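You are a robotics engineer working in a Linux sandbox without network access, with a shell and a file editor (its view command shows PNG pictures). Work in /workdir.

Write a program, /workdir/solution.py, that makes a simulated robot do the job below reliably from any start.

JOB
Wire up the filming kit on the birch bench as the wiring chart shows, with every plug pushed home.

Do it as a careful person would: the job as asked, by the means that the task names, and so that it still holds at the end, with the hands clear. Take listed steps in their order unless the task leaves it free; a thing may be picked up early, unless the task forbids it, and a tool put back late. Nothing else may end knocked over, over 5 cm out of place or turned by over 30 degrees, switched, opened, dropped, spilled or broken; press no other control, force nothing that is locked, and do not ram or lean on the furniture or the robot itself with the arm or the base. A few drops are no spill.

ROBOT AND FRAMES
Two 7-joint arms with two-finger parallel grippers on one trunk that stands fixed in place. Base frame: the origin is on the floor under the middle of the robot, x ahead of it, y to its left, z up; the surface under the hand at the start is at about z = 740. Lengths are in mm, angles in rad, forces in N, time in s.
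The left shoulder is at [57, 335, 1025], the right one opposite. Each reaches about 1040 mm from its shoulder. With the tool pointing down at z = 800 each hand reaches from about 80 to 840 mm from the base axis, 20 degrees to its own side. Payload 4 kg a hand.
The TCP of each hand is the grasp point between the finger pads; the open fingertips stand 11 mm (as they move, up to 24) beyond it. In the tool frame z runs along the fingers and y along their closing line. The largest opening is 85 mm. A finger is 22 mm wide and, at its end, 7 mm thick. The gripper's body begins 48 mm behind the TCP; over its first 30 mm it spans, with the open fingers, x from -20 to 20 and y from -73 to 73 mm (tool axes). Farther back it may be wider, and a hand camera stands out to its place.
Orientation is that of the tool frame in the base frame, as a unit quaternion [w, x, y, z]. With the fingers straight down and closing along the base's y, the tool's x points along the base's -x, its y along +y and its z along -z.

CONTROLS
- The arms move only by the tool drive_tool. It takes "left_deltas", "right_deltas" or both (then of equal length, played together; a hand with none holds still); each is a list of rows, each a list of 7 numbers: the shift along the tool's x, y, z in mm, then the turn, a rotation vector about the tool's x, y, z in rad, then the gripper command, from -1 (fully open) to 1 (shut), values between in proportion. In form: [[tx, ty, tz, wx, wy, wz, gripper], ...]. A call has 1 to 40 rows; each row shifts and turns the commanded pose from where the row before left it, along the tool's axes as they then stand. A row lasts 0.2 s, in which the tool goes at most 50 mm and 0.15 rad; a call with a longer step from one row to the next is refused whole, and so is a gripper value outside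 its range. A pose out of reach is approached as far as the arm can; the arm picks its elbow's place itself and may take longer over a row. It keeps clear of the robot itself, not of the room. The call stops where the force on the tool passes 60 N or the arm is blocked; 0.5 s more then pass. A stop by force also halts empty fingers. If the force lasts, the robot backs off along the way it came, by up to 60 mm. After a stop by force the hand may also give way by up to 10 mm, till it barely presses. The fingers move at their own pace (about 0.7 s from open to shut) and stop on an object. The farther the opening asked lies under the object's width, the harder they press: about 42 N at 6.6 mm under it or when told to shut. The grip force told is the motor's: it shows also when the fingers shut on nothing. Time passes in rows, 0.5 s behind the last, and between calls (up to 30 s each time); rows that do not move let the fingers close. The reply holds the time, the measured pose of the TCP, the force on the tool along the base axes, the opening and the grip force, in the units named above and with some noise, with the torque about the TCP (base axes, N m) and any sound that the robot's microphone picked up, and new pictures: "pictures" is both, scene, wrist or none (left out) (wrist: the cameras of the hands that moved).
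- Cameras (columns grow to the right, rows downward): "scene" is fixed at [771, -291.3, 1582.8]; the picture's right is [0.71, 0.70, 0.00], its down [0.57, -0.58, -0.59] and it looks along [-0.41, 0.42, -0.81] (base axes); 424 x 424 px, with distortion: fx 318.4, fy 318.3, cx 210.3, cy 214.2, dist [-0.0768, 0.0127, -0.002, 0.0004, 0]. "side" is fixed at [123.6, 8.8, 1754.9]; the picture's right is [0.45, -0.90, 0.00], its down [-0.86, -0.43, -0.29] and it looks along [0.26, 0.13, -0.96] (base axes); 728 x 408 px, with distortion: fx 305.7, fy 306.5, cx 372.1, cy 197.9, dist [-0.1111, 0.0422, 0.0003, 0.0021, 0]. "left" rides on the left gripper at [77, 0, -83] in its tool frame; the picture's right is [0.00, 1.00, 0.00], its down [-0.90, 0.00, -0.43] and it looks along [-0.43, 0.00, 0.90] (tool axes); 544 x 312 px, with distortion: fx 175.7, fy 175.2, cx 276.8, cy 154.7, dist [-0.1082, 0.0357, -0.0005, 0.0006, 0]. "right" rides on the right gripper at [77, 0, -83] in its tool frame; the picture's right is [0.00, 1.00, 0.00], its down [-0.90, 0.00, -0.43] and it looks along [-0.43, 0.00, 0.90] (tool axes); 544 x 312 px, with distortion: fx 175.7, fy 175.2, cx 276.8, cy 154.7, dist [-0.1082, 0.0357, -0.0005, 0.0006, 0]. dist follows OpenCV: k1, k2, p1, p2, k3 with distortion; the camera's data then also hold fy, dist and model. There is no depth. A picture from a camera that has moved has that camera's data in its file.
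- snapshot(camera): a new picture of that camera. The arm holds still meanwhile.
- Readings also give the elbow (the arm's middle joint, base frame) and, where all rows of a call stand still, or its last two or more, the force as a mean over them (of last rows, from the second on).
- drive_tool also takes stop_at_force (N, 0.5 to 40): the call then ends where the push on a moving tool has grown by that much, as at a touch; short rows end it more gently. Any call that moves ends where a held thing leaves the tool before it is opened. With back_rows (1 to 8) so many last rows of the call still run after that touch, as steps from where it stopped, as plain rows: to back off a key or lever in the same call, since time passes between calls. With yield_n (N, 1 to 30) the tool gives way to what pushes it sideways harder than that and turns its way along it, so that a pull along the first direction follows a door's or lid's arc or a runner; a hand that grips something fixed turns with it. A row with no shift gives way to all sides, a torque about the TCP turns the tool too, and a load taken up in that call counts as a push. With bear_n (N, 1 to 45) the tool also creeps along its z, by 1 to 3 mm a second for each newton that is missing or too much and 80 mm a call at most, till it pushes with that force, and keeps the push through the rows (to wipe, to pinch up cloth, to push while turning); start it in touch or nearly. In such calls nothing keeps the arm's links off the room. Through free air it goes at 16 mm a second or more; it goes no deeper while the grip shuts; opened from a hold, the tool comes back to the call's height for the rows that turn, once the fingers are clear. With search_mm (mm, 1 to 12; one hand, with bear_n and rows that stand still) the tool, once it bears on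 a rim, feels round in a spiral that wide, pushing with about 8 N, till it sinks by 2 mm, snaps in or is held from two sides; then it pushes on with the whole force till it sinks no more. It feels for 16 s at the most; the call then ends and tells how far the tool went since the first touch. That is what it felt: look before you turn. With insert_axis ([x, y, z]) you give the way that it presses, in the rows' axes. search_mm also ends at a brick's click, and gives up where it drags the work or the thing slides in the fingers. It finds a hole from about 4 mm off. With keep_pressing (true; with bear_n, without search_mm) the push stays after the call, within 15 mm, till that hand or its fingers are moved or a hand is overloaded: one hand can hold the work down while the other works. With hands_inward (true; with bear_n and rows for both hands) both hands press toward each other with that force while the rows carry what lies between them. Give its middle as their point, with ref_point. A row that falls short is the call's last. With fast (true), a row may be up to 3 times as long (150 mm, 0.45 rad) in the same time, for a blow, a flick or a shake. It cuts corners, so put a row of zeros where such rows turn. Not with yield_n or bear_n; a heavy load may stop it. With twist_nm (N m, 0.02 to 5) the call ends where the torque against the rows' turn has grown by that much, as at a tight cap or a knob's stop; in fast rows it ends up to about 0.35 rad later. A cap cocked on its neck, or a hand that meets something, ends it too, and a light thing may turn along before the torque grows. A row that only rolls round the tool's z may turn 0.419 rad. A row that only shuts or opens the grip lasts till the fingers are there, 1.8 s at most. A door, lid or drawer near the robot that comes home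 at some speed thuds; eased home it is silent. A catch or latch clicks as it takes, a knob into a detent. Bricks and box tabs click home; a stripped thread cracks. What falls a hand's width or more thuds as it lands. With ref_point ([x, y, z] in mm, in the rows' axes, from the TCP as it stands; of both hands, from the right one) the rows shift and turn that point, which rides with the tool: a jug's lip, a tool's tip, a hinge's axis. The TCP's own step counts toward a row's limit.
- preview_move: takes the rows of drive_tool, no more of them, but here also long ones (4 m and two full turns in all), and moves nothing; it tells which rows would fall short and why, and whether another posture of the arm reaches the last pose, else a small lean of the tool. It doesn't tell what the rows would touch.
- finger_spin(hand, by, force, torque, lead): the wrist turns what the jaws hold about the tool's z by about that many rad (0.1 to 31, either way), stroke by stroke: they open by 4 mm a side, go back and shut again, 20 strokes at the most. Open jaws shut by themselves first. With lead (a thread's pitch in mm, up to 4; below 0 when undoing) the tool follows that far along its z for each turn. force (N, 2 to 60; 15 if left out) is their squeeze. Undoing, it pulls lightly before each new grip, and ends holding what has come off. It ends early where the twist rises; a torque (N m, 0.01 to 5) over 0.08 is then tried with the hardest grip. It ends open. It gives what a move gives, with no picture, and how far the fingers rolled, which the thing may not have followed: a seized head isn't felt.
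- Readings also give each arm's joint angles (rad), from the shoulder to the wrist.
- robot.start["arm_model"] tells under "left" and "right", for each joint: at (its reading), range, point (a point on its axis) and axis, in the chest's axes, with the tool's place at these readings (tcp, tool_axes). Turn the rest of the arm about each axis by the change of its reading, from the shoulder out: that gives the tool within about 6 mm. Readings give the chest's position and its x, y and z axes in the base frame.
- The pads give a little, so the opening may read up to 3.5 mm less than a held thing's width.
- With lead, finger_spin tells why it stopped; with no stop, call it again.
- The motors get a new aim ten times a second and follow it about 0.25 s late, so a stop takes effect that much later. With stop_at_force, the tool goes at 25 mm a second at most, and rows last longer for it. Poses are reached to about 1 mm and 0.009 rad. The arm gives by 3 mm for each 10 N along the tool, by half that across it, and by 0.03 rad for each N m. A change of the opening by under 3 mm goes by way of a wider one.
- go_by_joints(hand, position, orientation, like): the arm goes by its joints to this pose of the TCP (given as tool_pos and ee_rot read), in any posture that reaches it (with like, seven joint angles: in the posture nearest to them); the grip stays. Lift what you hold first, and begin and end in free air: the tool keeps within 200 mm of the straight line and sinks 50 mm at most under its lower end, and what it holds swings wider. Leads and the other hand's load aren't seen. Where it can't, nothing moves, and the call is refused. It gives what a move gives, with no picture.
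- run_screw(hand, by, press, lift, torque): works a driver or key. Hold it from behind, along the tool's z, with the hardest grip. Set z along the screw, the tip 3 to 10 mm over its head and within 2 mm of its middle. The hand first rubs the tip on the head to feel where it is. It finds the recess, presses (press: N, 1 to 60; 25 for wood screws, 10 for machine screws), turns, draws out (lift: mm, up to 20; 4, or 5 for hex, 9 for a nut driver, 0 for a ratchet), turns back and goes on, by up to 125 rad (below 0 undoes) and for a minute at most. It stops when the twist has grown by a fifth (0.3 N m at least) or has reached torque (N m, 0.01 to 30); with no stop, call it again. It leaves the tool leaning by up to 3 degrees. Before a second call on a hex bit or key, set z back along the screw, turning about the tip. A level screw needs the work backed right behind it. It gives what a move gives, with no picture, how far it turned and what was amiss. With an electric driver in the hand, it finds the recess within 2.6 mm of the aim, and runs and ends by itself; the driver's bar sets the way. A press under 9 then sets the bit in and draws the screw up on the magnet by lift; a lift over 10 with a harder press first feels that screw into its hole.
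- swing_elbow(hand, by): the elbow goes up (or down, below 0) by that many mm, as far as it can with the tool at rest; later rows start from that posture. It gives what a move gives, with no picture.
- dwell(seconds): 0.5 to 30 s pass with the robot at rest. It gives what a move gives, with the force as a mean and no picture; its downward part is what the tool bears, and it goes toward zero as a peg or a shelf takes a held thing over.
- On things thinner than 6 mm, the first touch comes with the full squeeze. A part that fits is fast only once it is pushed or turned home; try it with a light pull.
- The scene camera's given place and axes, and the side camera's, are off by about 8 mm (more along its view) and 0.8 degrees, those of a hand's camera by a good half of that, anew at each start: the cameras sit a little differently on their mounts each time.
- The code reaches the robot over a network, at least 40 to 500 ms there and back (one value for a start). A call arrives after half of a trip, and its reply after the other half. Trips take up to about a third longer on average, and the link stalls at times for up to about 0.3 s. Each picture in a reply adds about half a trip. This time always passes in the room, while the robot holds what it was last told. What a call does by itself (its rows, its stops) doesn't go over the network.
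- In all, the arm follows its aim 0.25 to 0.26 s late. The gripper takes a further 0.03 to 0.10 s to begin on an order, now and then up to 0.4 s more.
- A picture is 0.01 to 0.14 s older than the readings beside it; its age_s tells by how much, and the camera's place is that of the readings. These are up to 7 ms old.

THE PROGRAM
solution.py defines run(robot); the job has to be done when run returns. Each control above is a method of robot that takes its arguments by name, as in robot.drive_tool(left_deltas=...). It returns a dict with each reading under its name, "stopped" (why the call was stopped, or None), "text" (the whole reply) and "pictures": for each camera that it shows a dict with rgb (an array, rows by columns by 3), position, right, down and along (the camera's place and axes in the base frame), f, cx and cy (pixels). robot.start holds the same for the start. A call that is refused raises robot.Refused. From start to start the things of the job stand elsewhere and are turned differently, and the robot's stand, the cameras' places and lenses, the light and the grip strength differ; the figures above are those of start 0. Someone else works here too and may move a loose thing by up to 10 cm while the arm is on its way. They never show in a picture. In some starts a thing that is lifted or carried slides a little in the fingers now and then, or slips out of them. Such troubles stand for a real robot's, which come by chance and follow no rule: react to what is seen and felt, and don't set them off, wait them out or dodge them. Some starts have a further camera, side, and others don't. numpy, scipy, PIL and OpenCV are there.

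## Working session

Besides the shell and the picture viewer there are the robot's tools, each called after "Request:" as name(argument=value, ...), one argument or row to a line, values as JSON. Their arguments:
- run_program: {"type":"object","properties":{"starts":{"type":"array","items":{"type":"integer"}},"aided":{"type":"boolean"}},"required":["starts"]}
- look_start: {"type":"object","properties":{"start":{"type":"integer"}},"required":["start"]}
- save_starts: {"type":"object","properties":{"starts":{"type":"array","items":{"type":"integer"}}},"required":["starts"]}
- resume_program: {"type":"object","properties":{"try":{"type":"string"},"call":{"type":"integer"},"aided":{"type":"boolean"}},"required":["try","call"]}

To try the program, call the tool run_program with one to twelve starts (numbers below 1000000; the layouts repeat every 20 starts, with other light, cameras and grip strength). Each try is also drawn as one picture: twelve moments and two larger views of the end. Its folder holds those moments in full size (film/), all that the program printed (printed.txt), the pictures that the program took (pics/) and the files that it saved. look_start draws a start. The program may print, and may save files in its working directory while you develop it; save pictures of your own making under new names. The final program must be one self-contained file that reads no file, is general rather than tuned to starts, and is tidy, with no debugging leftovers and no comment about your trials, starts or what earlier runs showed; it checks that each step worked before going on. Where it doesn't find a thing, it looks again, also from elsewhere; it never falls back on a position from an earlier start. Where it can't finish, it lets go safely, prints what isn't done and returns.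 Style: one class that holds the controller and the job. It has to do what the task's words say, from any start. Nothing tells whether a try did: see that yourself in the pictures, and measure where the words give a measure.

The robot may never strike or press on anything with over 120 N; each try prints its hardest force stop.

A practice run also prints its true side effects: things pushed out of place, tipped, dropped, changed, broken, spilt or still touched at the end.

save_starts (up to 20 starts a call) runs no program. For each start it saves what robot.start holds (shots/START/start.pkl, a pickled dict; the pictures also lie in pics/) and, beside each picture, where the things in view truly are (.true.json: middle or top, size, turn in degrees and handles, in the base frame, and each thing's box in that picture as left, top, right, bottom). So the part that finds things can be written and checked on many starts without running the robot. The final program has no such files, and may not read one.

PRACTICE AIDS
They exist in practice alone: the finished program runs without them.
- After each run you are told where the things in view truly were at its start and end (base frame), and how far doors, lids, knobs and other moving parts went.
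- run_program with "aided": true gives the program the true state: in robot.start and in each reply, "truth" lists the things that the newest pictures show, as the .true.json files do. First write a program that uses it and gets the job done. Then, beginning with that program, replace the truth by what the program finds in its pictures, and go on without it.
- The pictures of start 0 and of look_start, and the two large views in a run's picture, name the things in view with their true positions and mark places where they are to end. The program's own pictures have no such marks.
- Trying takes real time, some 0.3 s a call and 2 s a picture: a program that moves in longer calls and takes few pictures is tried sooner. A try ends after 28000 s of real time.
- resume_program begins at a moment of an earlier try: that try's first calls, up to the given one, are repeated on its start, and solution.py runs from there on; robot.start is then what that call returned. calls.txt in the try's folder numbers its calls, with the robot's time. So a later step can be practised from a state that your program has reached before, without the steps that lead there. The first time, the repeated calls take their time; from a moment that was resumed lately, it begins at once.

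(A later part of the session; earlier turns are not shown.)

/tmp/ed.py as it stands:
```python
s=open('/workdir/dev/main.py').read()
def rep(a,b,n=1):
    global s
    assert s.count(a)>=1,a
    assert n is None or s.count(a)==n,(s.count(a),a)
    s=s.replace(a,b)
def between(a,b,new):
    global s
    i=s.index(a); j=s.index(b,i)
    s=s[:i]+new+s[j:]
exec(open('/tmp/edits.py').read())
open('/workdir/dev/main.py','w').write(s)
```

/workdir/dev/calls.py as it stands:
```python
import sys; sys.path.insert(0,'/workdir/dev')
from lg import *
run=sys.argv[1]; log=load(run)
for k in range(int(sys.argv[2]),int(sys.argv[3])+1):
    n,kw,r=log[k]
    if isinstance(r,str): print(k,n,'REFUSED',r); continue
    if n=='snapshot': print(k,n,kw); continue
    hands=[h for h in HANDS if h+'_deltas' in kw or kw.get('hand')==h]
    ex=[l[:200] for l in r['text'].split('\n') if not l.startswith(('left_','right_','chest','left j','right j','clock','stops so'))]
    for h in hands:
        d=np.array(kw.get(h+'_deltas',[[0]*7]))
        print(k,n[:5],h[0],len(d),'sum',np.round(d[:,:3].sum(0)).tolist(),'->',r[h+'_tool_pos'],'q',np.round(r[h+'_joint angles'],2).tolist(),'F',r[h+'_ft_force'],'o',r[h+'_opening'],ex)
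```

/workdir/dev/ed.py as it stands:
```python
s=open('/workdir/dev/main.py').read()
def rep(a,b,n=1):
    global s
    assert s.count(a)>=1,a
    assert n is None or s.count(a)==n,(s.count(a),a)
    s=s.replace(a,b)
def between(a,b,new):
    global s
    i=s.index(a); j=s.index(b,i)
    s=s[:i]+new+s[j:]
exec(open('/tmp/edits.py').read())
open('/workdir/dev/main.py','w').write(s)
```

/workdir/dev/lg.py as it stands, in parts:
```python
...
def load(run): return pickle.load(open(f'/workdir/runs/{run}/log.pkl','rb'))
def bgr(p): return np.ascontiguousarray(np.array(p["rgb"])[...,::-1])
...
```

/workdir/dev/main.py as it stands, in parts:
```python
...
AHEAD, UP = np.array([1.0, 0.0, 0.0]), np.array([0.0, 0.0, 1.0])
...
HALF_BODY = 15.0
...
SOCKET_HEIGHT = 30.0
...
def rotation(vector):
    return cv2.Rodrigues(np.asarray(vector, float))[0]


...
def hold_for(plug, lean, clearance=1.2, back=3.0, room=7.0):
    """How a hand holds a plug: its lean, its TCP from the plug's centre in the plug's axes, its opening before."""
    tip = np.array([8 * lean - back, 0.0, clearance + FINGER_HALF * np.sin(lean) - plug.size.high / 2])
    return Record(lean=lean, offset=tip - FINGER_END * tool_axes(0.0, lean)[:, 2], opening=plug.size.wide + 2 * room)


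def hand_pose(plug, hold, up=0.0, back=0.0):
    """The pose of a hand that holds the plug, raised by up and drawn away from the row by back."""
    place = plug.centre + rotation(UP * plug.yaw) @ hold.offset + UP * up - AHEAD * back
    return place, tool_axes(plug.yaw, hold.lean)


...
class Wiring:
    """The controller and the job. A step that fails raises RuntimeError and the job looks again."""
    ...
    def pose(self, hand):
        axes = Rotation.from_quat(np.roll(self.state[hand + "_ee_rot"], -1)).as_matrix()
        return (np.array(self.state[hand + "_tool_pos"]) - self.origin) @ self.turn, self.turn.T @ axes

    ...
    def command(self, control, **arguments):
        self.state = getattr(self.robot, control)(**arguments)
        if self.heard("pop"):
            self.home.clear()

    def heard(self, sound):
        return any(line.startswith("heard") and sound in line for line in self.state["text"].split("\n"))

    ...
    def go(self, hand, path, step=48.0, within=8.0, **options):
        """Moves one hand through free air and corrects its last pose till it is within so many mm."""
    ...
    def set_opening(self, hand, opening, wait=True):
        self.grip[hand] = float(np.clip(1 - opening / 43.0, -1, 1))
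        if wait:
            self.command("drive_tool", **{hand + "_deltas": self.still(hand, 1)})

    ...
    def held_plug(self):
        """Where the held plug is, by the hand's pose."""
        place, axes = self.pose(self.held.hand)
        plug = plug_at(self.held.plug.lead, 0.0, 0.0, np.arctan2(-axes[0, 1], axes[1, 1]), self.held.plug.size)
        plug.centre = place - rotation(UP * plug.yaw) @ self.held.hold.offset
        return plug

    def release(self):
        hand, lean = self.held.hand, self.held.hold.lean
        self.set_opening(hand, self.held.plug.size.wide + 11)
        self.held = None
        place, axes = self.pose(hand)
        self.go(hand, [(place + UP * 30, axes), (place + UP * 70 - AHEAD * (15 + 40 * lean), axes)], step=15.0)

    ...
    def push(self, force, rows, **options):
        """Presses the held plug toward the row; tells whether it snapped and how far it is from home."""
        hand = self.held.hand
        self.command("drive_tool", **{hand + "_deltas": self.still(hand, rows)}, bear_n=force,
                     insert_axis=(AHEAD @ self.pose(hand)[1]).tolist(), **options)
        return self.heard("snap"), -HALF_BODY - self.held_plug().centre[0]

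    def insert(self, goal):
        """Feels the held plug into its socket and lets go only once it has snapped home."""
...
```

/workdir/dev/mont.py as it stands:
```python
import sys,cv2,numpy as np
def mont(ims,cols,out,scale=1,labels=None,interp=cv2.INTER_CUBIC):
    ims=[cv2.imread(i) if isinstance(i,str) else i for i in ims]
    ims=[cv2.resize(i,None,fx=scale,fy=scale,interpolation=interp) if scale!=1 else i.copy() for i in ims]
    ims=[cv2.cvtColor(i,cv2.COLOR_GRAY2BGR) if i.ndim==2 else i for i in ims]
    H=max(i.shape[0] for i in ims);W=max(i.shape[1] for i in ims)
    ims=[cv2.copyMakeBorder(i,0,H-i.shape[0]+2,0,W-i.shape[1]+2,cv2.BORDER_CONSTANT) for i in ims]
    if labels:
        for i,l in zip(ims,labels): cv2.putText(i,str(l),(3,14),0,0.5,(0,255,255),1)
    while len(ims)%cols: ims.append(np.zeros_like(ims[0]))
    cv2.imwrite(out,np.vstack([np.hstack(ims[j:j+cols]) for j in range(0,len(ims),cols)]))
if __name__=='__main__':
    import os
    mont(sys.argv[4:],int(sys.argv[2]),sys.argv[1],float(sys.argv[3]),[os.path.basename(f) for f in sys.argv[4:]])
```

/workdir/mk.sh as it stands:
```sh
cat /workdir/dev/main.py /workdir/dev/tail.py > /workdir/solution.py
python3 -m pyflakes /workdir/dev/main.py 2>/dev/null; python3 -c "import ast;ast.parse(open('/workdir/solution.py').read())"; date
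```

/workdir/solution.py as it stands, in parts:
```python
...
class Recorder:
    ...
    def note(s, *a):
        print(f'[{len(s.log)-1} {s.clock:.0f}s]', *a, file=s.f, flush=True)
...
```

View /workdir/v/a.png

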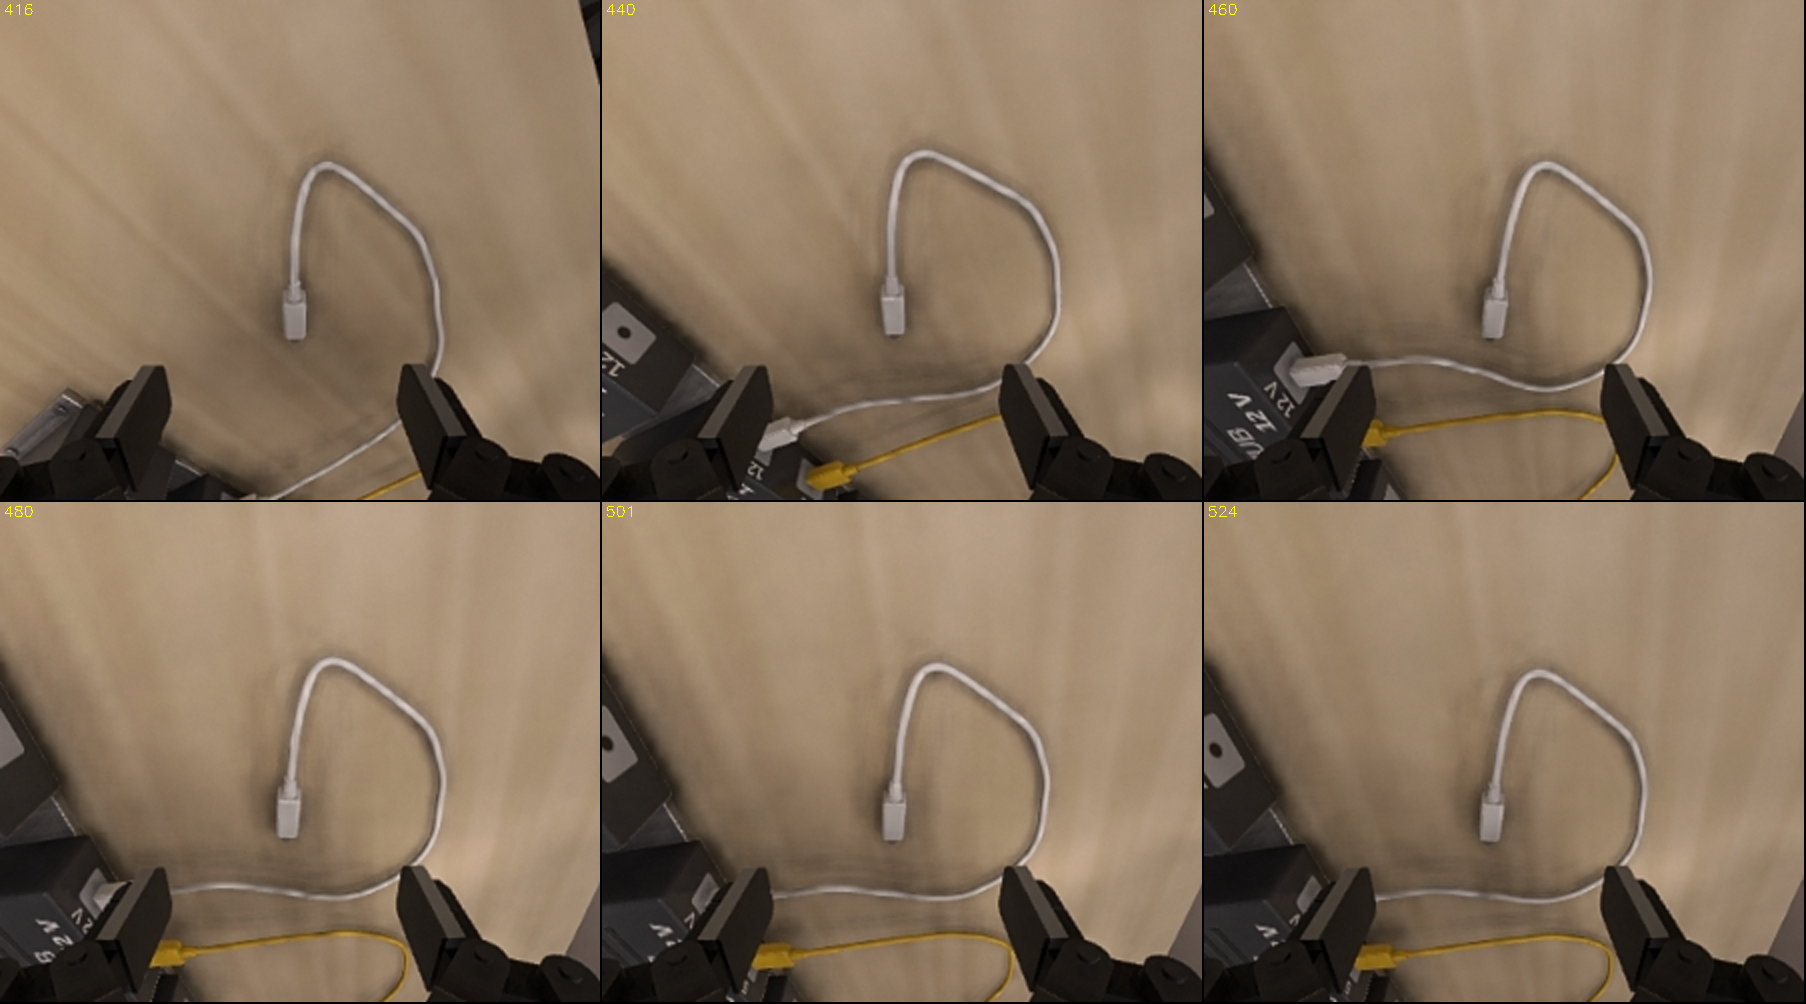

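```bash
cd /workdir && cat > /tmp/a.py <<'E'
import sys; sys.path.insert(0,'/workdir/dev')
from lg import *
log=load('015_start33')
ks=[273,296,320,342,365]
ims=[bgr(log[k][2]['pictures'][log[k][1]['camera']])[0:250,130:430] for k in ks]
log=load('015_start39')
k=[i for i in range(200,222) if log[i][0]=='snapshot'][-1]
ims.append(bgr(log[k][2]['pictures'][log[k][1]['camera']])[0:250,130:430])
mont(ims,3,'/workdir/v/a.png',2,ks+[k])
E
python3 /tmp/a.py; python3 dev/calls.py 015_start33 283 291 | cut -c1-230;  python3 dev/calls.py 015_start33 352 361 | cut -c1-230; python3 dev/calls.py 015_start39 219 224 | cut -c1-230; awk -F'[][ ]' '$2>=205 && $2<=250' runs/015_start39/log.txt | cut -c1-250
```

```text
283 drive l 1 sum [0.0, 0.0, 1.0] -> [629.0, 74.9, 794.1] q [0.15, 1.0, -0.62, 1.3, 0.75, 0.94, 2.2] F [-0.7, 0.0, 0.6] o 12.1 []
284 drive l 3 sum [0.0, 0.0, 0.0] -> [641.7, 74.9, 796.4] q [0.15, 1.05, -0.65, 1.14, 0.7, 1.08, 2.3] F [-1.6, -0.1, -0.5] o 12.1 ['the left tool went since the first touch: [5.1, -0.1, 1.3]', 'stopped in row 3 (left hand): it san
285 drive l 6 sum [0.0, 0.0, 0.0] -> [642.7, 74.6, 797.0] q [0.16, 1.08, -0.65, 1.09, 0.68, 1.13, 2.33] F [-23.9, 5.2, 7.5] o 12.1 []
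286 drive l 5 sum [25.0, -0.0, -2.0] -> [630.1, 75.2, 795.4] q [0.14, 0.98, -0.61, 1.32, 0.75, 0.91, 2.19] F [1.0, -0.8, -0.6] o 12.1 []
287 drive l 6 sum [28.0, 4.0, -4.0] -> [602.1, 79.8, 794.3] q [0.14, 0.95, -0.61, 1.41, 0.75, 0.88, 2.16] F [-0.7, -0.4, -0.1] o 12.1 []
288 drive l 7 sum [4.0, -0.0, 24.0] -> [600.3, 79.1, 769.8] q [0.16, 0.98, -0.59, 1.43, 0.78, 0.83, 2.12] F [0.4, 0.5, -0.3] o 12.1 []
289 drive l 1 sum [0.0, 0.0, 0.0] -> [600.5, 79.2, 770.1] q [0.16, 0.98, -0.59, 1.43, 0.78, 0.83, 2.12] F [0.6, 0.6, 0.7] o 23.5 []
290 drive l 7 sum [10.0, 0.0, -72.0] -> [580.3, 80.3, 839.7] q [0.13, 0.85, -0.65, 1.46, 0.71, 0.94, 2.15] F [-0.4, -0.3, -0.7] o 22.8 []
291 drive l 9 sum [39.0, 235.0, -161.0] -> [526.4, 314.5, 997.8] q [-0.5, 0.56, -0.87, 1.47, 0.43, 1.32, 2.74] F [-0.4, 0.0, 0.5] o 85.3 []
291 drive r 9 sum [47.0, 404.0, -1.0] -> [525.2, -78.1, 992.8] q [0.42, 0.57, -0.14, 1.26, 0.08, 1.32, 2.59] F [-0.2, 0.7, 0.6] o 85.2 []
352 drive l 1 sum [0.0, -0.0, -1.0] -> [626.9, 75.1, 790.7] q [0.16, 0.99, -0.6, 1.3, 0.73, 0.93, 2.21] F [-0.2, -0.6, 0.3] o 12.3 []
353 drive l 3 sum [0.0, 0.0, 0.0] -> [638.2, 74.8, 798.0] q [0.15, 1.06, -0.64, 1.12, 0.66, 1.1, 2.33] F [-11.8, -0.3, 1.4] o 12.3 ['the left tool went since the first touch: [5.8, -0.2, 7.0]']
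354 drive l 6 sum [0.0, 0.0, 0.0] -> [639.3, 74.6, 798.1] q [0.16, 1.07, -0.64, 1.09, 0.65, 1.14, 2.35] F [-23.2, 2.5, 5.7] o 12.3 []
355 drive l 5 sum [25.0, 0.0, -2.0] -> [627.3, 76.3, 798.2] q [0.16, 0.96, -0.59, 1.35, 0.74, 0.88, 2.18] F [-0.2, -0.7, -0.9] o 12.3 []
356 drive l 12 sum [126.0, 104.0, -13.0] -> [500.1, 179.4, 791.1] q [-0.01, 0.73, -0.56, 1.91, 0.81, 0.6, 2.05] F [1.5, -1.6, -0.2] o 12.3 []
357 drive l 6 sum [4.0, 0.0, 24.0] -> [499.4, 181.1, 767.8] q [0.02, 0.76, -0.5, 1.94, 0.87, 0.52, 2.0] F [0.5, -1.6, 0.2] o 12.3 []
358 drive l 1 sum [0.0, 0.0, 0.0] -> [499.7, 181.0, 768.1] q [0.02, 0.76, -0.5, 1.93, 0.87, 0.52, 2.0] F [-0.3, -0.3, -0.1] o 23.0 []
359 drive l 7 sum [10.0, -0.0, -72.0] -> [478.4, 180.4, 838.9] q [-0.08, 0.61, -0.66, 1.95, 0.73, 0.67, 2.1] F [1.5, -1.9, -0.4] o 23.0 []
360 drive l 9 sum [-63.0, 134.0, -153.0] -> [528.1, 315.1, 995.6] q [-0.49, 0.57, -0.87, 1.46, 0.44, 1.32, 2.73] F [0.5, 0.1, 0.9] o 85.4 ['heard: thud']
360 drive r 9 sum [44.0, 402.0, 2.0] -> [528.9, -78.0, 995.4] q [0.71, 0.58, 0.41, 1.25, -0.23, 1.35, 2.82] F [-0.9, -0.1, 1.0] o 85.2 ['heard: thud']
361 snapshot {'camera': 'left'}
219 drive l 15 sum [14.0, 139.0, -26.0] -> [478.7, 189.3, 789.9] q [-0.0, 0.69, -0.52, 1.99, 0.82, 0.53, 2.05] F [0.8, 0.0, 0.0] o 21.5 []
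220 drive l 1 sum [-5.0, -1.0, -0.0] -> [482.7, 187.9, 791.1] q [-0.0, 0.69, -0.52, 1.98, 0.82, 0.53, 2.04] F [-0.9, -1.1, -0.1] o 21.5 []
221 drive l 3 sum [0.0, 0.0, 0.0] -> [496.5, 189.2, 790.2] q [-0.14, 0.81, -0.68, 1.79, 0.66, 0.77, 2.29] F [-0.9, 0.1, 0.1] o 21.5 ['the left tool went since the first touch: [7.0, 0.8, -1.0]', 'stopped in row 3 (left hand): it s
222 drive l 6 sum [0.0, 0.0, 0.0] -> [498.6, 188.7, 790.9] q [-0.15, 0.83, -0.69, 1.75, 0.64, 0.82, 2.32] F [-23.4, 2.3, 9.7] o 21.5 []
223 drive l 5 sum [25.0, -0.0, -1.0] -> [493.5, 188.3, 788.4] q [0.01, 0.69, -0.49, 1.99, 0.86, 0.5, 2.0] F [14.3, 0.0, -5.9] o 20.8 []
224 drive l 8 sum [65.0, -9.0, -14.0] -> [419.1, 179.8, 792.1] q [0.08, 0.61, -0.49, 2.15, 0.88, 0.45, 1.87] F [0.0, 0.2, 0.3] o 20.8 []
[208 413s] survey None <red -79.5,756.0 10d score=0.93> <red -79.5,655.5 10d score=0.92> <white -79.5,-127.5 0d score=0.94> <white -84.0,-72.0 -10d score=0.90> <blue -78.0,310.5 -40d score=0.93> <yellow -117.0,30.0 10d score=0.88> <yellow -112.5,102.
[208 413s] choose_move ((1 21) <blue -78.0,310.5 -40d score=0.93> <blue -15.0,463.4 0d camera VIDEO>) 
[208 413s] choose_arm (left {lean=0.15 offset=[-5.39, 0.0, 20.57] opening=35.00} None) 
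[211 420s] fit_outline 0.10 
[211 420s] fit_outline 0.19 
[211 420s] find_close <blue -78.1,309.8 -43d score=0.97> 
[211 420s] fit_fingers {lean=0.15 offset=[-5.39, 0.0, 20.57] opening=35.00} 
[218 431s] take None open 21.5 F [0.1, -0.1, 0.3] {lean=0.15 offset=[-5.27, 0.0, 21.03] opening=35.00}
[221 446s]     drive_tool {'bear_n': 18.0} ['the left tool went since the first touch: [7.0, 0.8, -1.0]', 'stopped in row 3 (left hand): it sank and bears again, or is held from two sides; the commanded pose is now the measured one']
[221 446s] push (False -0.35) 
[222 448s] push (False -2.46) 
[222 448s] SETBACK the blue plug did not snap into camera VIDEO
[223 450s] nearest_spot <blue -85.0,455.0 0d> 
[225 454s]     drive_tool {'stop_at_force': 5.0} ["stopped in row 6 (left hand): the force on the tool changed by as much as was asked; the commanded pose now lies on the row's line, as far along as the tool got"]
[230 460s] survey None <red -79.5,756.0 10d score=0.93> <red -79.5,655.5 10d score=0.92> <white -79.5,-127.5 0d score=0.95> <white -82.5,-73.5 -10d score=0.92> <blue -84.0,456.0 0d score=0.90> <yellow -118.5,28.5 10d score=0.87> <yellow -112.5,102.0 
[230 460s] choose_task (blue None) 
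[230 460s] choose_move ((1 21) <blue -84.0,456.0 0d score=0.90> <blue -15.0,463.4 0d camera VIDEO>) 
[230 460s] choose_arm (left {lean=0.15 offset=[-5.39, 0.0, 20.57] opening=35.00} None) 
[233 466s] fit_outline 0.10 
[233 466s] fit_outline 0.33 
[233 466s] find_close <blue -85.7,456.2 -3d score=0.97> 
[233 466s] fit_fingers {lean=0.15 offset=[-5.39, 0.0, 20.57] opening=35.00} 
[240 476s] take None open 21.3 F [-0.3, -0.2, 0.4] {lean=0.15 offset=[-7.2, -0.0, 20.73] opening=35.00}
[246 486s]     drive_tool {'bear_n': 18.0} ['the left tool went since the first touch: [6.7, -0.1, 1.1]', 'heard: snap', 'stopped in row 3 (left hand): it sank and bears again, or is held from two sides; the commanded pose is now the measured one']
[246 486s] push (True -1.29) 
```

View /workdir/v/a.png

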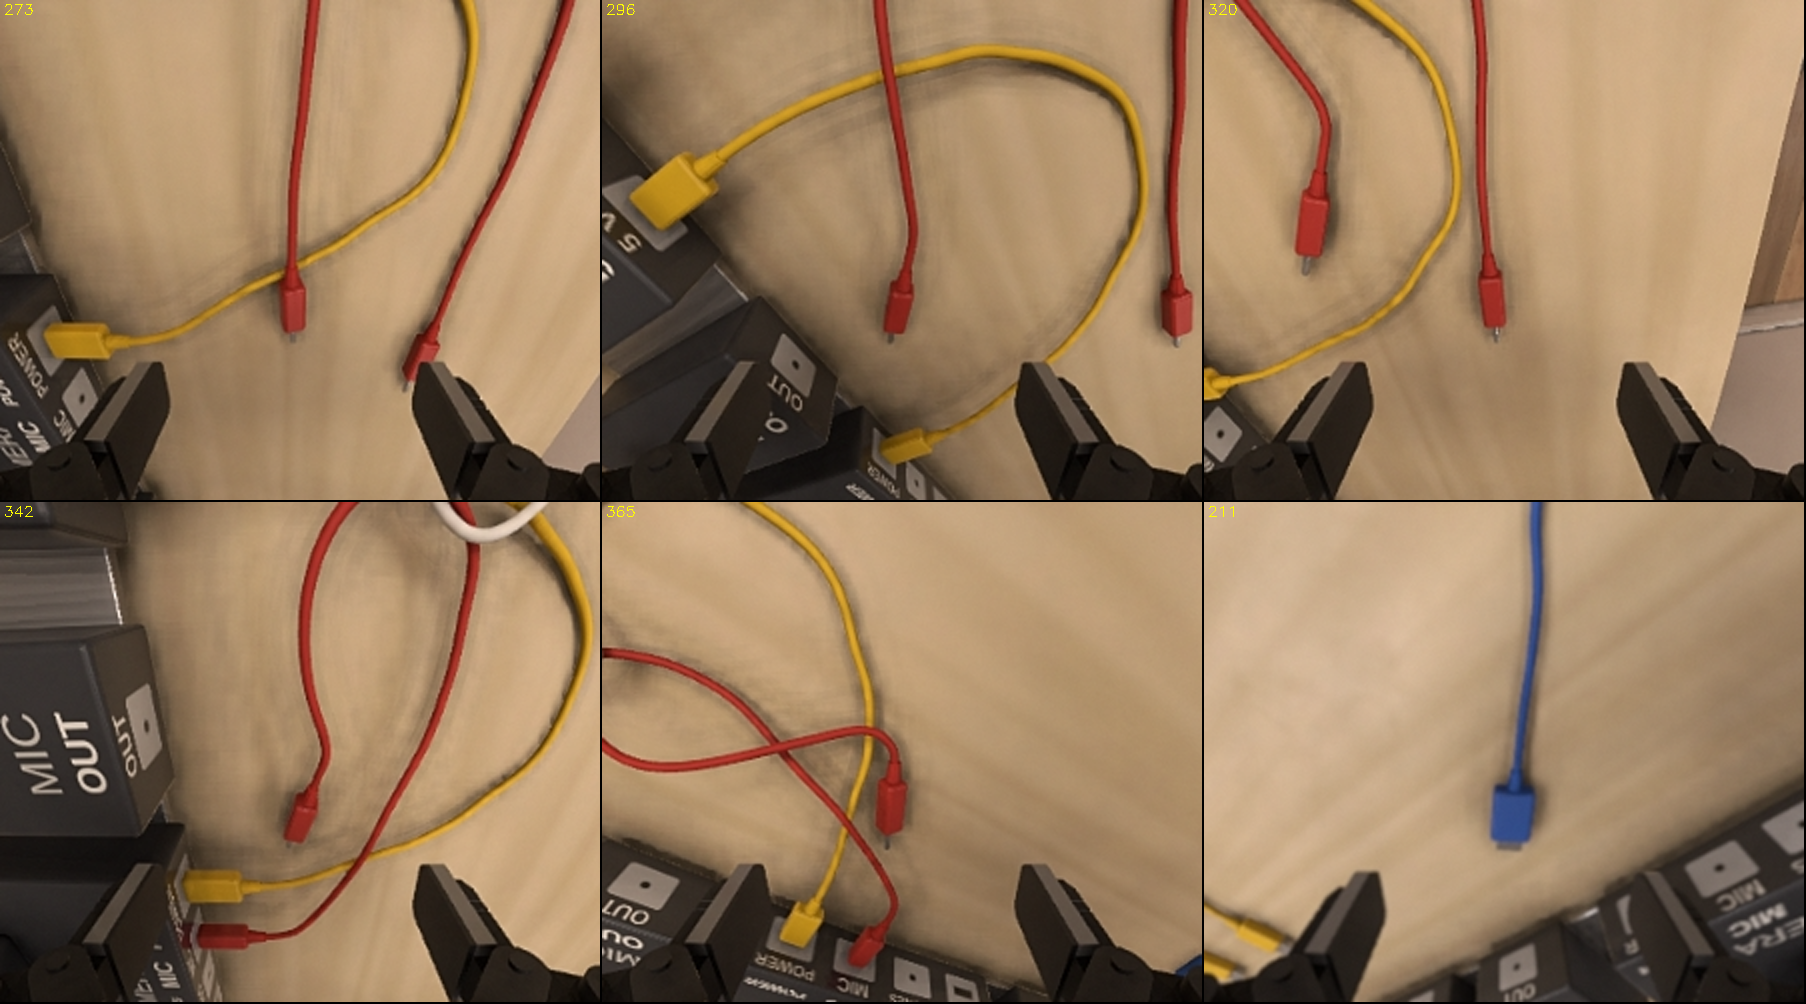

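```bash
cd /workdir && python3 dev/calls.py 015_start33 331 336 | cut -c1-200; grep -h "push (" runs/015_start3*/log.txt | awk '{print $4,$5}' | tr -d '()' | sort -k1,1 -k2,2n | awk '{printf "%s:%s ", substr($1,1,1), $2}'; echo; grep -l "heard: \(thud\|pop\)" runs/01[45]_*/log.txt
```

```text
331 drive l 1 sum [0.0, 1.0, -1.0] -> [627.7, 204.2, 791.3] q [-0.09, 0.92, -0.59, 1.49, 0.73, 0.82, 2.37] F [0.3, -0.2, -1.1] o 11.9 []
332 drive l 3 sum [0.0, 0.0, 0.0] -> [645.0, 203.5, 792.5] q [-0.09, 0.97, -0.62, 1.35, 0.69, 0.94, 2.45] F [-1.2, 0.5, -0.3] o 11.9 ['the left tool went since the first touch: [7.1, 0.0, 1.3]', 'hear
333 drive l 6 sum [0.0, 0.0, 0.0] -> [645.8, 203.6, 792.7] q [-0.08, 0.99, -0.62, 1.31, 0.67, 0.99, 2.48] F [-24.8, 2.2, 6.5] o 11.9 []
334 drive l 1 sum [0.0, 0.0, 0.0] -> [645.8, 203.6, 792.9] q [-0.08, 0.99, -0.62, 1.31, 0.67, 0.98, 2.47] F [0.3, 0.3, 0.1] o 22.8 []
335 drive l 7 sum [16.0, 1.0, -71.0] -> [634.2, 204.6, 861.7] q [-0.11, 0.86, -0.67, 1.34, 0.63, 1.06, 2.49] F [0.2, 0.1, 0.5] o 22.8 []
336 drive l 1 sum [9.0, -1.0, -2.0] -> [624.8, 203.8, 862.5] q [-0.11, 0.86, -0.67, 1.34, 0.62, 1.07, 2.49] F [-0.1, -0.4, -0.1] o 22.8 []
F:-2.46 F:-0.35 F:-0.33 F:-0.09 F:-0.04 F:0.18 F:0.26 F:0.30 F:0.35 F:0.45 F:0.63 F:0.73 F:0.83 F:0.97 F:1.00 F:1.05 F:1.13 F:1.24 F:1.30 F:1.35 F:1.43 F:1.83 F:2.14 F:2.20 F:2.33 F:3.00 F:3.91 F:4.81 F:4.91 F:5.07 F:5.42 F:6.17 T:-2.73 T:-2.70 T:-2.62 T:-2.40 T:-2.33 T:-2.13 T:-2.08 T:-2.05 T:-2.01 T:-1.80 T:-1.75 T:-1.71 T:-1.69 T:-1.65 T:-1.65 T:-1.62 T:-1.61 T:-1.61 T:-1.54 T:-1.43 T:-1.40 T:-1.34 T:-1.29 T:-1.29 T:-1.28 T:-1.23 T:-1.21 T:-1.12 T:-1.11 T:-1.09 T:-1.08 T:-1.07 T:-1.03 T:-0.98 T:-0.95 T:-0.94 T:-0.94 T:-0.91 T:-0.91 T:-0.90 T:-0.83 T:-0.74 T:-0.67 T:-0.66 T:-0.64 T:-0.60 T:-0.60 T:-0.55 T:-0.54 T:-0.54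 T:-0.51 T:-0.50 T:-0.41 T:-0.39 T:-0.38 T:-0.35 T:-0.23 T:-0.01 T:-0.00 T:0.01 T:0.11 T:0.12 T:0.23 T:0.33 T:0.35 T:0.50 T:0.58 T:0.71 T:0.76 T:0.76 T:0.80 T:0.85 T:0.85 T:0.87 T:1.33 T:1.47 T:1.50 T:1.75 T:1.80 T:2.05 
runs/014_start28/log.txt
runs/015_start33/log.txt
```

```bash
cd /workdir && cp dev/main.py dev/main_v2.py && cat > /tmp/edits.py <<'E'
between('    def push(self','    def carry(self','''    def push(self, force, rows, rock=0.0, **options):
        """Presses the held plug toward the row, its tail sinking by the angle rock.

        Tells whether it snapped and how far it is from home.
        """
        hand = self.held.hand
        place, axes = self.pose(hand)
        if rock:
            options["ref_point"] = (([0.0, place[1], SOCKET_HEIGHT] - place) @ axes).tolist()
        deltas = [[0.0, 0.0, 0.0, 0.0, -rock / rows, 0.0, self.grip[hand]]] * rows
        self.command("drive_tool", **{hand + "_deltas": deltas}, bear_n=force, insert_axis=(AHEAD @ axes).tolist(), **options)
        return self.heard("snap"), -HALF_BODY - self.held_plug().centre[0]

    def insert(self, goal):
        """Feels the held plug into its socket and lets go only once it has snapped home.

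        A plug that sticks half way may have been gripped tail up, so it is rocked level.
        """
        self.go(self.held.hand, [hand_pose(goal, self.held.hold, 0, goal.size.nose + 4)], step=5.0, within=0.6)
        snapped, gap = self.push(18.0, 3, search_mm=4.0)
        if gap > 0.5 if snapped else gap < goal.size.nose - 2:
            for rock in (0.0, 0.1, 0.1, 0.1, 0.1):
                snapped |= self.push(24.0, 6, rock)[0]
                if snapped:
                    break
        if not snapped:
            raise RuntimeError(f"the {goal.lead} plug did not snap into {goal.socket}")
        self.filled.add(goal.socket)
        self.home.add(goal.socket)
        self.release()

''')
rep('''        self.go(hand, [(place + UP * 30, axes), (place + UP * 70 - AHEAD * (15 + 40 * lean), axes)], step=15.0)
''','''        self.go(hand, [(place + UP * 30 - AHEAD * 10, axes)], step=15.0, within=15.0)
        self.set_opening(hand, 50)
        self.go(hand, [(place + UP * 70 - AHEAD * (15 + 40 * lean), axes)], step=15.0)
''')
E
python3 dev/ed.py && cat > dev/t_pitch.py <<'E'

# ---------------- dev test: plugs gripped tilted
import itertools
_tilts = itertools.cycle([0.3, 0.2, 0.38, 0.3, -0.15, 0.3, 0.38, 0.25, 0.33])
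_carry, _take = Wiring.carry, Wiring.take
def carry(self, plug, goal, arm):
    self.tilt = next(_tilts) if goal.socket and (goal.socket not in self.__dict__.setdefault('tried', set())) else 0.0
    self.__dict__.setdefault('tried', set()).add(goal.socket)
    try: return _carry(self, plug, goal, arm)
    finally: self.tilt = 0.0
def take(self, hand, plug, hold):
    d = getattr(self, 'tilt', 0.0)
    if not d: return _take(self, hand, plug, hold)
    h2 = hold_for(plug, hold.lean + d, room=(hold.opening - plug.size.wide) / 2)
    _take(self, hand, plug, h2)
    edge = np.array([np.sign(d) * HALF_BODY, 0, -plug.size.high / 2])
    h2.offset = edge + rotation([0, d, 0]) @ (h2.offset - edge); h2.lean = hold.lean
    self.robot.note('TILT', d)
Wiring.carry, Wiring.take = carry, take
E
sh mk.sh && cat dev/t_pitch.py >> solution.py
```

```text
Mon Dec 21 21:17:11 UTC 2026
```

Request:
run_program(
  starts=[4,7],
)

```text
start 4: the program ran to its end; ended at 1219 s after 569 calls; force stops 0; side effects: none; picture: runs/016_start4/film.png
truly, at the start (base frame, mm): red lead middle [361.0, 234.0, 743.0]; red plug middle [489.0, 239.0, 746.0], turned -113.0 degrees; red plug middle [445.0, 136.0, 746.0], turned -113.0 degrees; white lead middle [247.0, 77.0, 743.0]; white plug middle [370.0, 108.0, 746.0], turned -102.0 degrees; white plug middle [347.0, -1.0, 746.0], turned -102.0 degrees; blue lead middle [372.0, -23.0, 743.0]; blue plug middle [498.0, -19.0, 746.0], turned -115.0 degrees; blue plug middle [453.0, -120.0, 746.0], turned -114.0 degrees; yellow lead middle [273.0, -257.0, 742.0]; yellow plug middle [398.0, -234.0, 745.0], turned -106.0 degrees; yellow plug middle [367.0, -342.0, 745.0], turned -106.0 degrees; wiring chart middle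 [787.0, 27.0, 978.0], turned -88.0 degrees
truly, at the end (base frame, mm): red lead middle [388.0, -9.0, 755.0]; red plug middle [502.0, 54.0, 770.0], turned -90.0 degrees; red plug middle [502.0, -75.0, 770.0], turned -90.0 degrees; white lead middle [387.0, -276.0, 756.0]; white plug middle [500.0, -223.0, 771.0], turned -90.0 degrees; white plug middle [499.0, -325.0, 771.0], turned -89.0 degrees; blue lead middle [386.0, 182.0, 757.0]; blue plug middle [498.0, 233.0, 771.0], turned -89.0 degrees; blue plug middle [498.0, 138.0, 771.0], turned -90.0 degrees; yellow lead middle [391.0, -76.0, 756.0]; yellow plug middle [498.0, 12.0, 771.0], turned -90.0 degrees; yellow plug middle [499.0, -167.0, 769.0], turned -90.0 degrees; wiring chart middle [787.0, 27.0, 978.0], turned -88.0 degrees
Setback: the red plug did not snap into mic OUT.
Setback: the right hand fell short.
All four leads are plugged in as the chart shows.

start 7: the program ran to its end; ended at 1429 s after 721 calls; force stops 0; side effects: none; picture: runs/016_start7/film.png
truly, at the start (base frame, mm): red lead middle [416.0, 393.0, 743.0]; red plug middle [545.0, 387.0, 746.0], turned -118.0 degrees; red plug middle [492.0, 289.0, 746.0], turned -118.0 degrees; white lead middle [400.0, 190.0, 743.0]; white plug middle [513.0, 248.0, 746.0], turned -89.0 degrees; white plug middle [515.0, 136.0, 746.0], turned -89.0 degrees; blue lead middle [345.0, 13.0, 743.0]; blue plug middle [468.0, 41.0, 746.0], turned -103.0 degrees; blue plug middle [443.0, -68.0, 746.0], turned -103.0 degrees; yellow lead middle [363.0, -177.0, 742.0]; yellow plug middle [483.0, -137.0, 745.0], turned -98.0 degrees; yellow plug middle [468.0, -248.0, 745.0], turned -98.0 degrees; wiring chart middle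 [832.0, 101.0, 978.0], turned -91.0 degrees
truly, at the end (base frame, mm): red lead middle [438.0, 88.0, 755.0]; red plug middle [552.0, 154.0, 770.0], turned -90.0 degrees; red plug middle [552.0, 25.0, 770.0], turned -90.0 degrees; white lead middle [437.0, -179.0, 758.0]; white plug middle [549.0, -225.0, 771.0], turned 90.0 degrees; white plug middle [550.0, -123.0, 771.0], turned 90.0 degrees; blue lead middle [437.0, 280.0, 756.0]; blue plug middle [549.0, 333.0, 770.0], turned -90.0 degrees; blue plug middle [549.0, 238.0, 771.0], turned -90.0 degrees; yellow lead middle [441.0, 23.0, 757.0]; yellow plug middle [548.0, 112.0, 772.0], turned -90.0 degrees; yellow plug middle [549.0, -67.0, 769.0], turned -90.0 degrees; wiring chart middle [832.0, 101.0, 978.0], turned -91.0 degrees
Setback: something is in the way beside the white lead.
Setback: the blue plug did not snap into monitor IN.
Setback: something is in the way beside the white lead.
Setback: the red plug did not snap into mic OUT.
Setback: the red plug did not snap into camera MIC.
Setback: the white plug did not snap into hub 12 V.
All four leads are plugged in as the chart shows.
```

```bash
cd /workdir && for r in 016_start4 016_start7; do echo $r; grep -E "TILT|push|SETBACK|first touch|REFUSED|heard|Trace" runs/$r/log.txt | sed -E "s/drive_tool \{'bear_n': [0-9.]+\}//; s/the (left|right) tool went since the first touch//; s/stopped in row 3 \((left|right) hand\): it sank and bears again.*/SANK/" | cut -c1-170; done
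```

```text
016_start4
[251 534s] TILT 0.3
[254 548s]      [': [7.8, -1.1, 4.9]', 'SANK
[254 548s] push (False 1.28) 
[255 550s] push (False 0.38) 
[256 552s] push (False 2.78) 
[257 553s]      ['heard: snap']
[257 553s] push (True 3.18) 
[271 576s] TILT 0.2
[274 599s]      [': [3.3, 2.8, 1.0]']
[274 599s] push (False 4.48) 
[275 601s] push (False 3.38) 
[276 603s]      ['heard: snap']
[276 603s] push (True 3.38) 
[368 753s] TILT 0.38
[371 776s]      [': [8.5, -2.2, 10.2]']
[371 776s] push (False 7.26) 
[372 778s] push (False 6.06) 
[373 780s] push (False 9.26) 
[374 782s] push (False 11.46) 
[375 784s] push (False 13.45) 
[376 786s] push (False 15.45) 
[376 786s] SETBACK the red plug did not snap into mic OUT
[394 813s] TILT 0.3
[400 827s]      [': [6.5, -0.2, 7.1]', 'SANK
[400 827s] push (False 9.51) 
[401 829s] push (False 7.61) 
[402 831s] push (False 8.91) 
[403 833s] push (False 11.51) 
[404 835s] push (False 11.21) 
[405 837s]      ['heard: snap']
[405 837s] push (True 10.41) 
[428 873s]      [': [6.5, -0.3, 0.8]', 'heard: snap', 'SANK
[428 873s] push (True 0.79) 
[429 875s] push (False 0.39) 
[463 942s] TILT -0.15
[469 958s]      [': [9.7, 1.7, -2.7]', 'heard: snap', 'SANK
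[469 958s] push (True -2.02) 
[488 989s] TILT 0.3
[494 1004s]      [': [7.5, -0.4, 4.0]', 'SANK
[494 1004s] push (False 1.32) 
[495 1006s] push (False 0.12) 
[496 1008s] push (False 2.62) 
[497 1010s]      ['heard: snap']
[497 1010s] push (True 2.72) 
[513 1050s] SETBACK the right hand fell short
[533 1118s]      [': [7.2, 0.2, 0.8]', 'heard: snap', 'SANK
[533 1118s] push (True -0.45) 
[550 1167s] TILT 0.25
[556 1192s]      [': [6.0, -1.0, 3.8]', 'SANK
[556 1192s] push (False 1.75) 
[557 1194s] push (False 0.65) 
[558 1196s] push (False 3.15) 
[559 1198s] push (False 4.85) 
[560 1200s]      ['heard: snap']
[560 1200s] push (True 4.45) 
016_start7
[150 292s] SETBACK something is in the way beside the white lead
[257 550s] TILT 0.3
[260 564s]      [': [6.4, 1.0, 6.2]', 'SANK
[260 564s] push (False 1.56) 
[261 566s] push (False -2.04) 
[262 568s] push (False -4.04) 
[263 570s] push (False -1.84) 
[264 572s] push (False 0.46) 
[265 574s] push (False 2.36) 
[265 574s] SETBACK the blue plug did not snap into monitor IN
[296 655s]      [': [6.3, 0.4, 0.6]', 'heard: snap', 'SANK
[296 655s] push (True -0.95) 
[315 682s] TILT 0.2
[318 705s]      [': [4.5, 1.8, 0.1]']
[318 705s] push (False 2.00) 
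[319 707s] push (False -1.20) 
[320 709s]      ['heard: snap']
[320 709s] push (True -2.30) 
[337 736s] SETBACK something is in the way beside the white lead
[425 881s] TILT 0.38
[428 904s]      [': [8.4, -1.1, 9.6]', 'SANK
[428 904s] push (False 7.49) 
[429 905s] push (False 1.19) 
[430 907s] push (False -1.51) 
[431 909s] push (False 0.69) 
[432 911s] push (False 3.09) 
[433 913s] push (False 4.89) 
[433 913s] SETBACK the red plug did not snap into mic OUT
[456 945s] TILT 0.3
[462 965s]      [': [9.1, -1.9, 8.9]', 'SANK
[462 965s] push (False 6.36) 
[463 967s] push (False 3.76) 
[464 968s] push (False 1.76) 
[465 970s] push (False -0.44) 
[466 972s] push (False 1.56) 
[467 974s] push (False 3.46) 
[467 974s] SETBACK the red plug did not snap into camera MIC
[495 1020s]      [': [6.9, -0.4, 1.0]', 'heard: snap', 'SANK
[495 1020s] push (True 0.96) 
[496 1022s] push (False -0.74) 
[520 1060s]      [': [6.6, 0.1, 0.7]', 'heard: snap', 'SANK
[520 1060s] push (True 0.43) 
[601 1197s] TILT -0.15
[605 1210s]      [': [9.8, 1.2, -2.3]', 'heard: snap', 'SANK
[605 1210s] push (True -3.11) 
[622 1235s] TILT 0.3
[627 1249s]      [': [8.0, 0.9, 5.3]', 'SANK
[627 1249s] push (False 1.46) 
[628 1251s] push (False -1.14) 
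[629 1253s] push (False -1.44) 
[630 1255s] push (False -2.24) 
[631 1256s]      ['heard: snap']
[631 1256s] push (True -0.44) 
[649 1285s] TILT 0.38
[655 1312s]      [': [7.5, 1.7, 13.9]']
[655 1312s] push (False 3.09) 
[656 1314s] push (False -0.61) 
[657 1316s] push (False 1.19) 
[658 1318s] push (False 3.49) 
[659 1319s] push (False 5.29) 
[660 1321s] push (False 0.49) 
[660 1321s] SETBACK the white plug did not snap into hub 12 V
[686 1367s]      [': [7.2, -0.6, 0.8]', 'heard: snap', 'SANK
[686 1367s] push (True -0.68) 
[702 1392s] TILT 0.25
[708 1407s]      [': [6.1, 0.3, 6.0]', 'SANK
[708 1407s] push (False 3.89) 
[709 1409s] push (False 2.39) 
[710 1411s] push (False 2.49) 
[711 1412s] push (False 3.19) 
[712 1414s]      ['heard: snap']
[712 1414s] push (True 1.49) 
```

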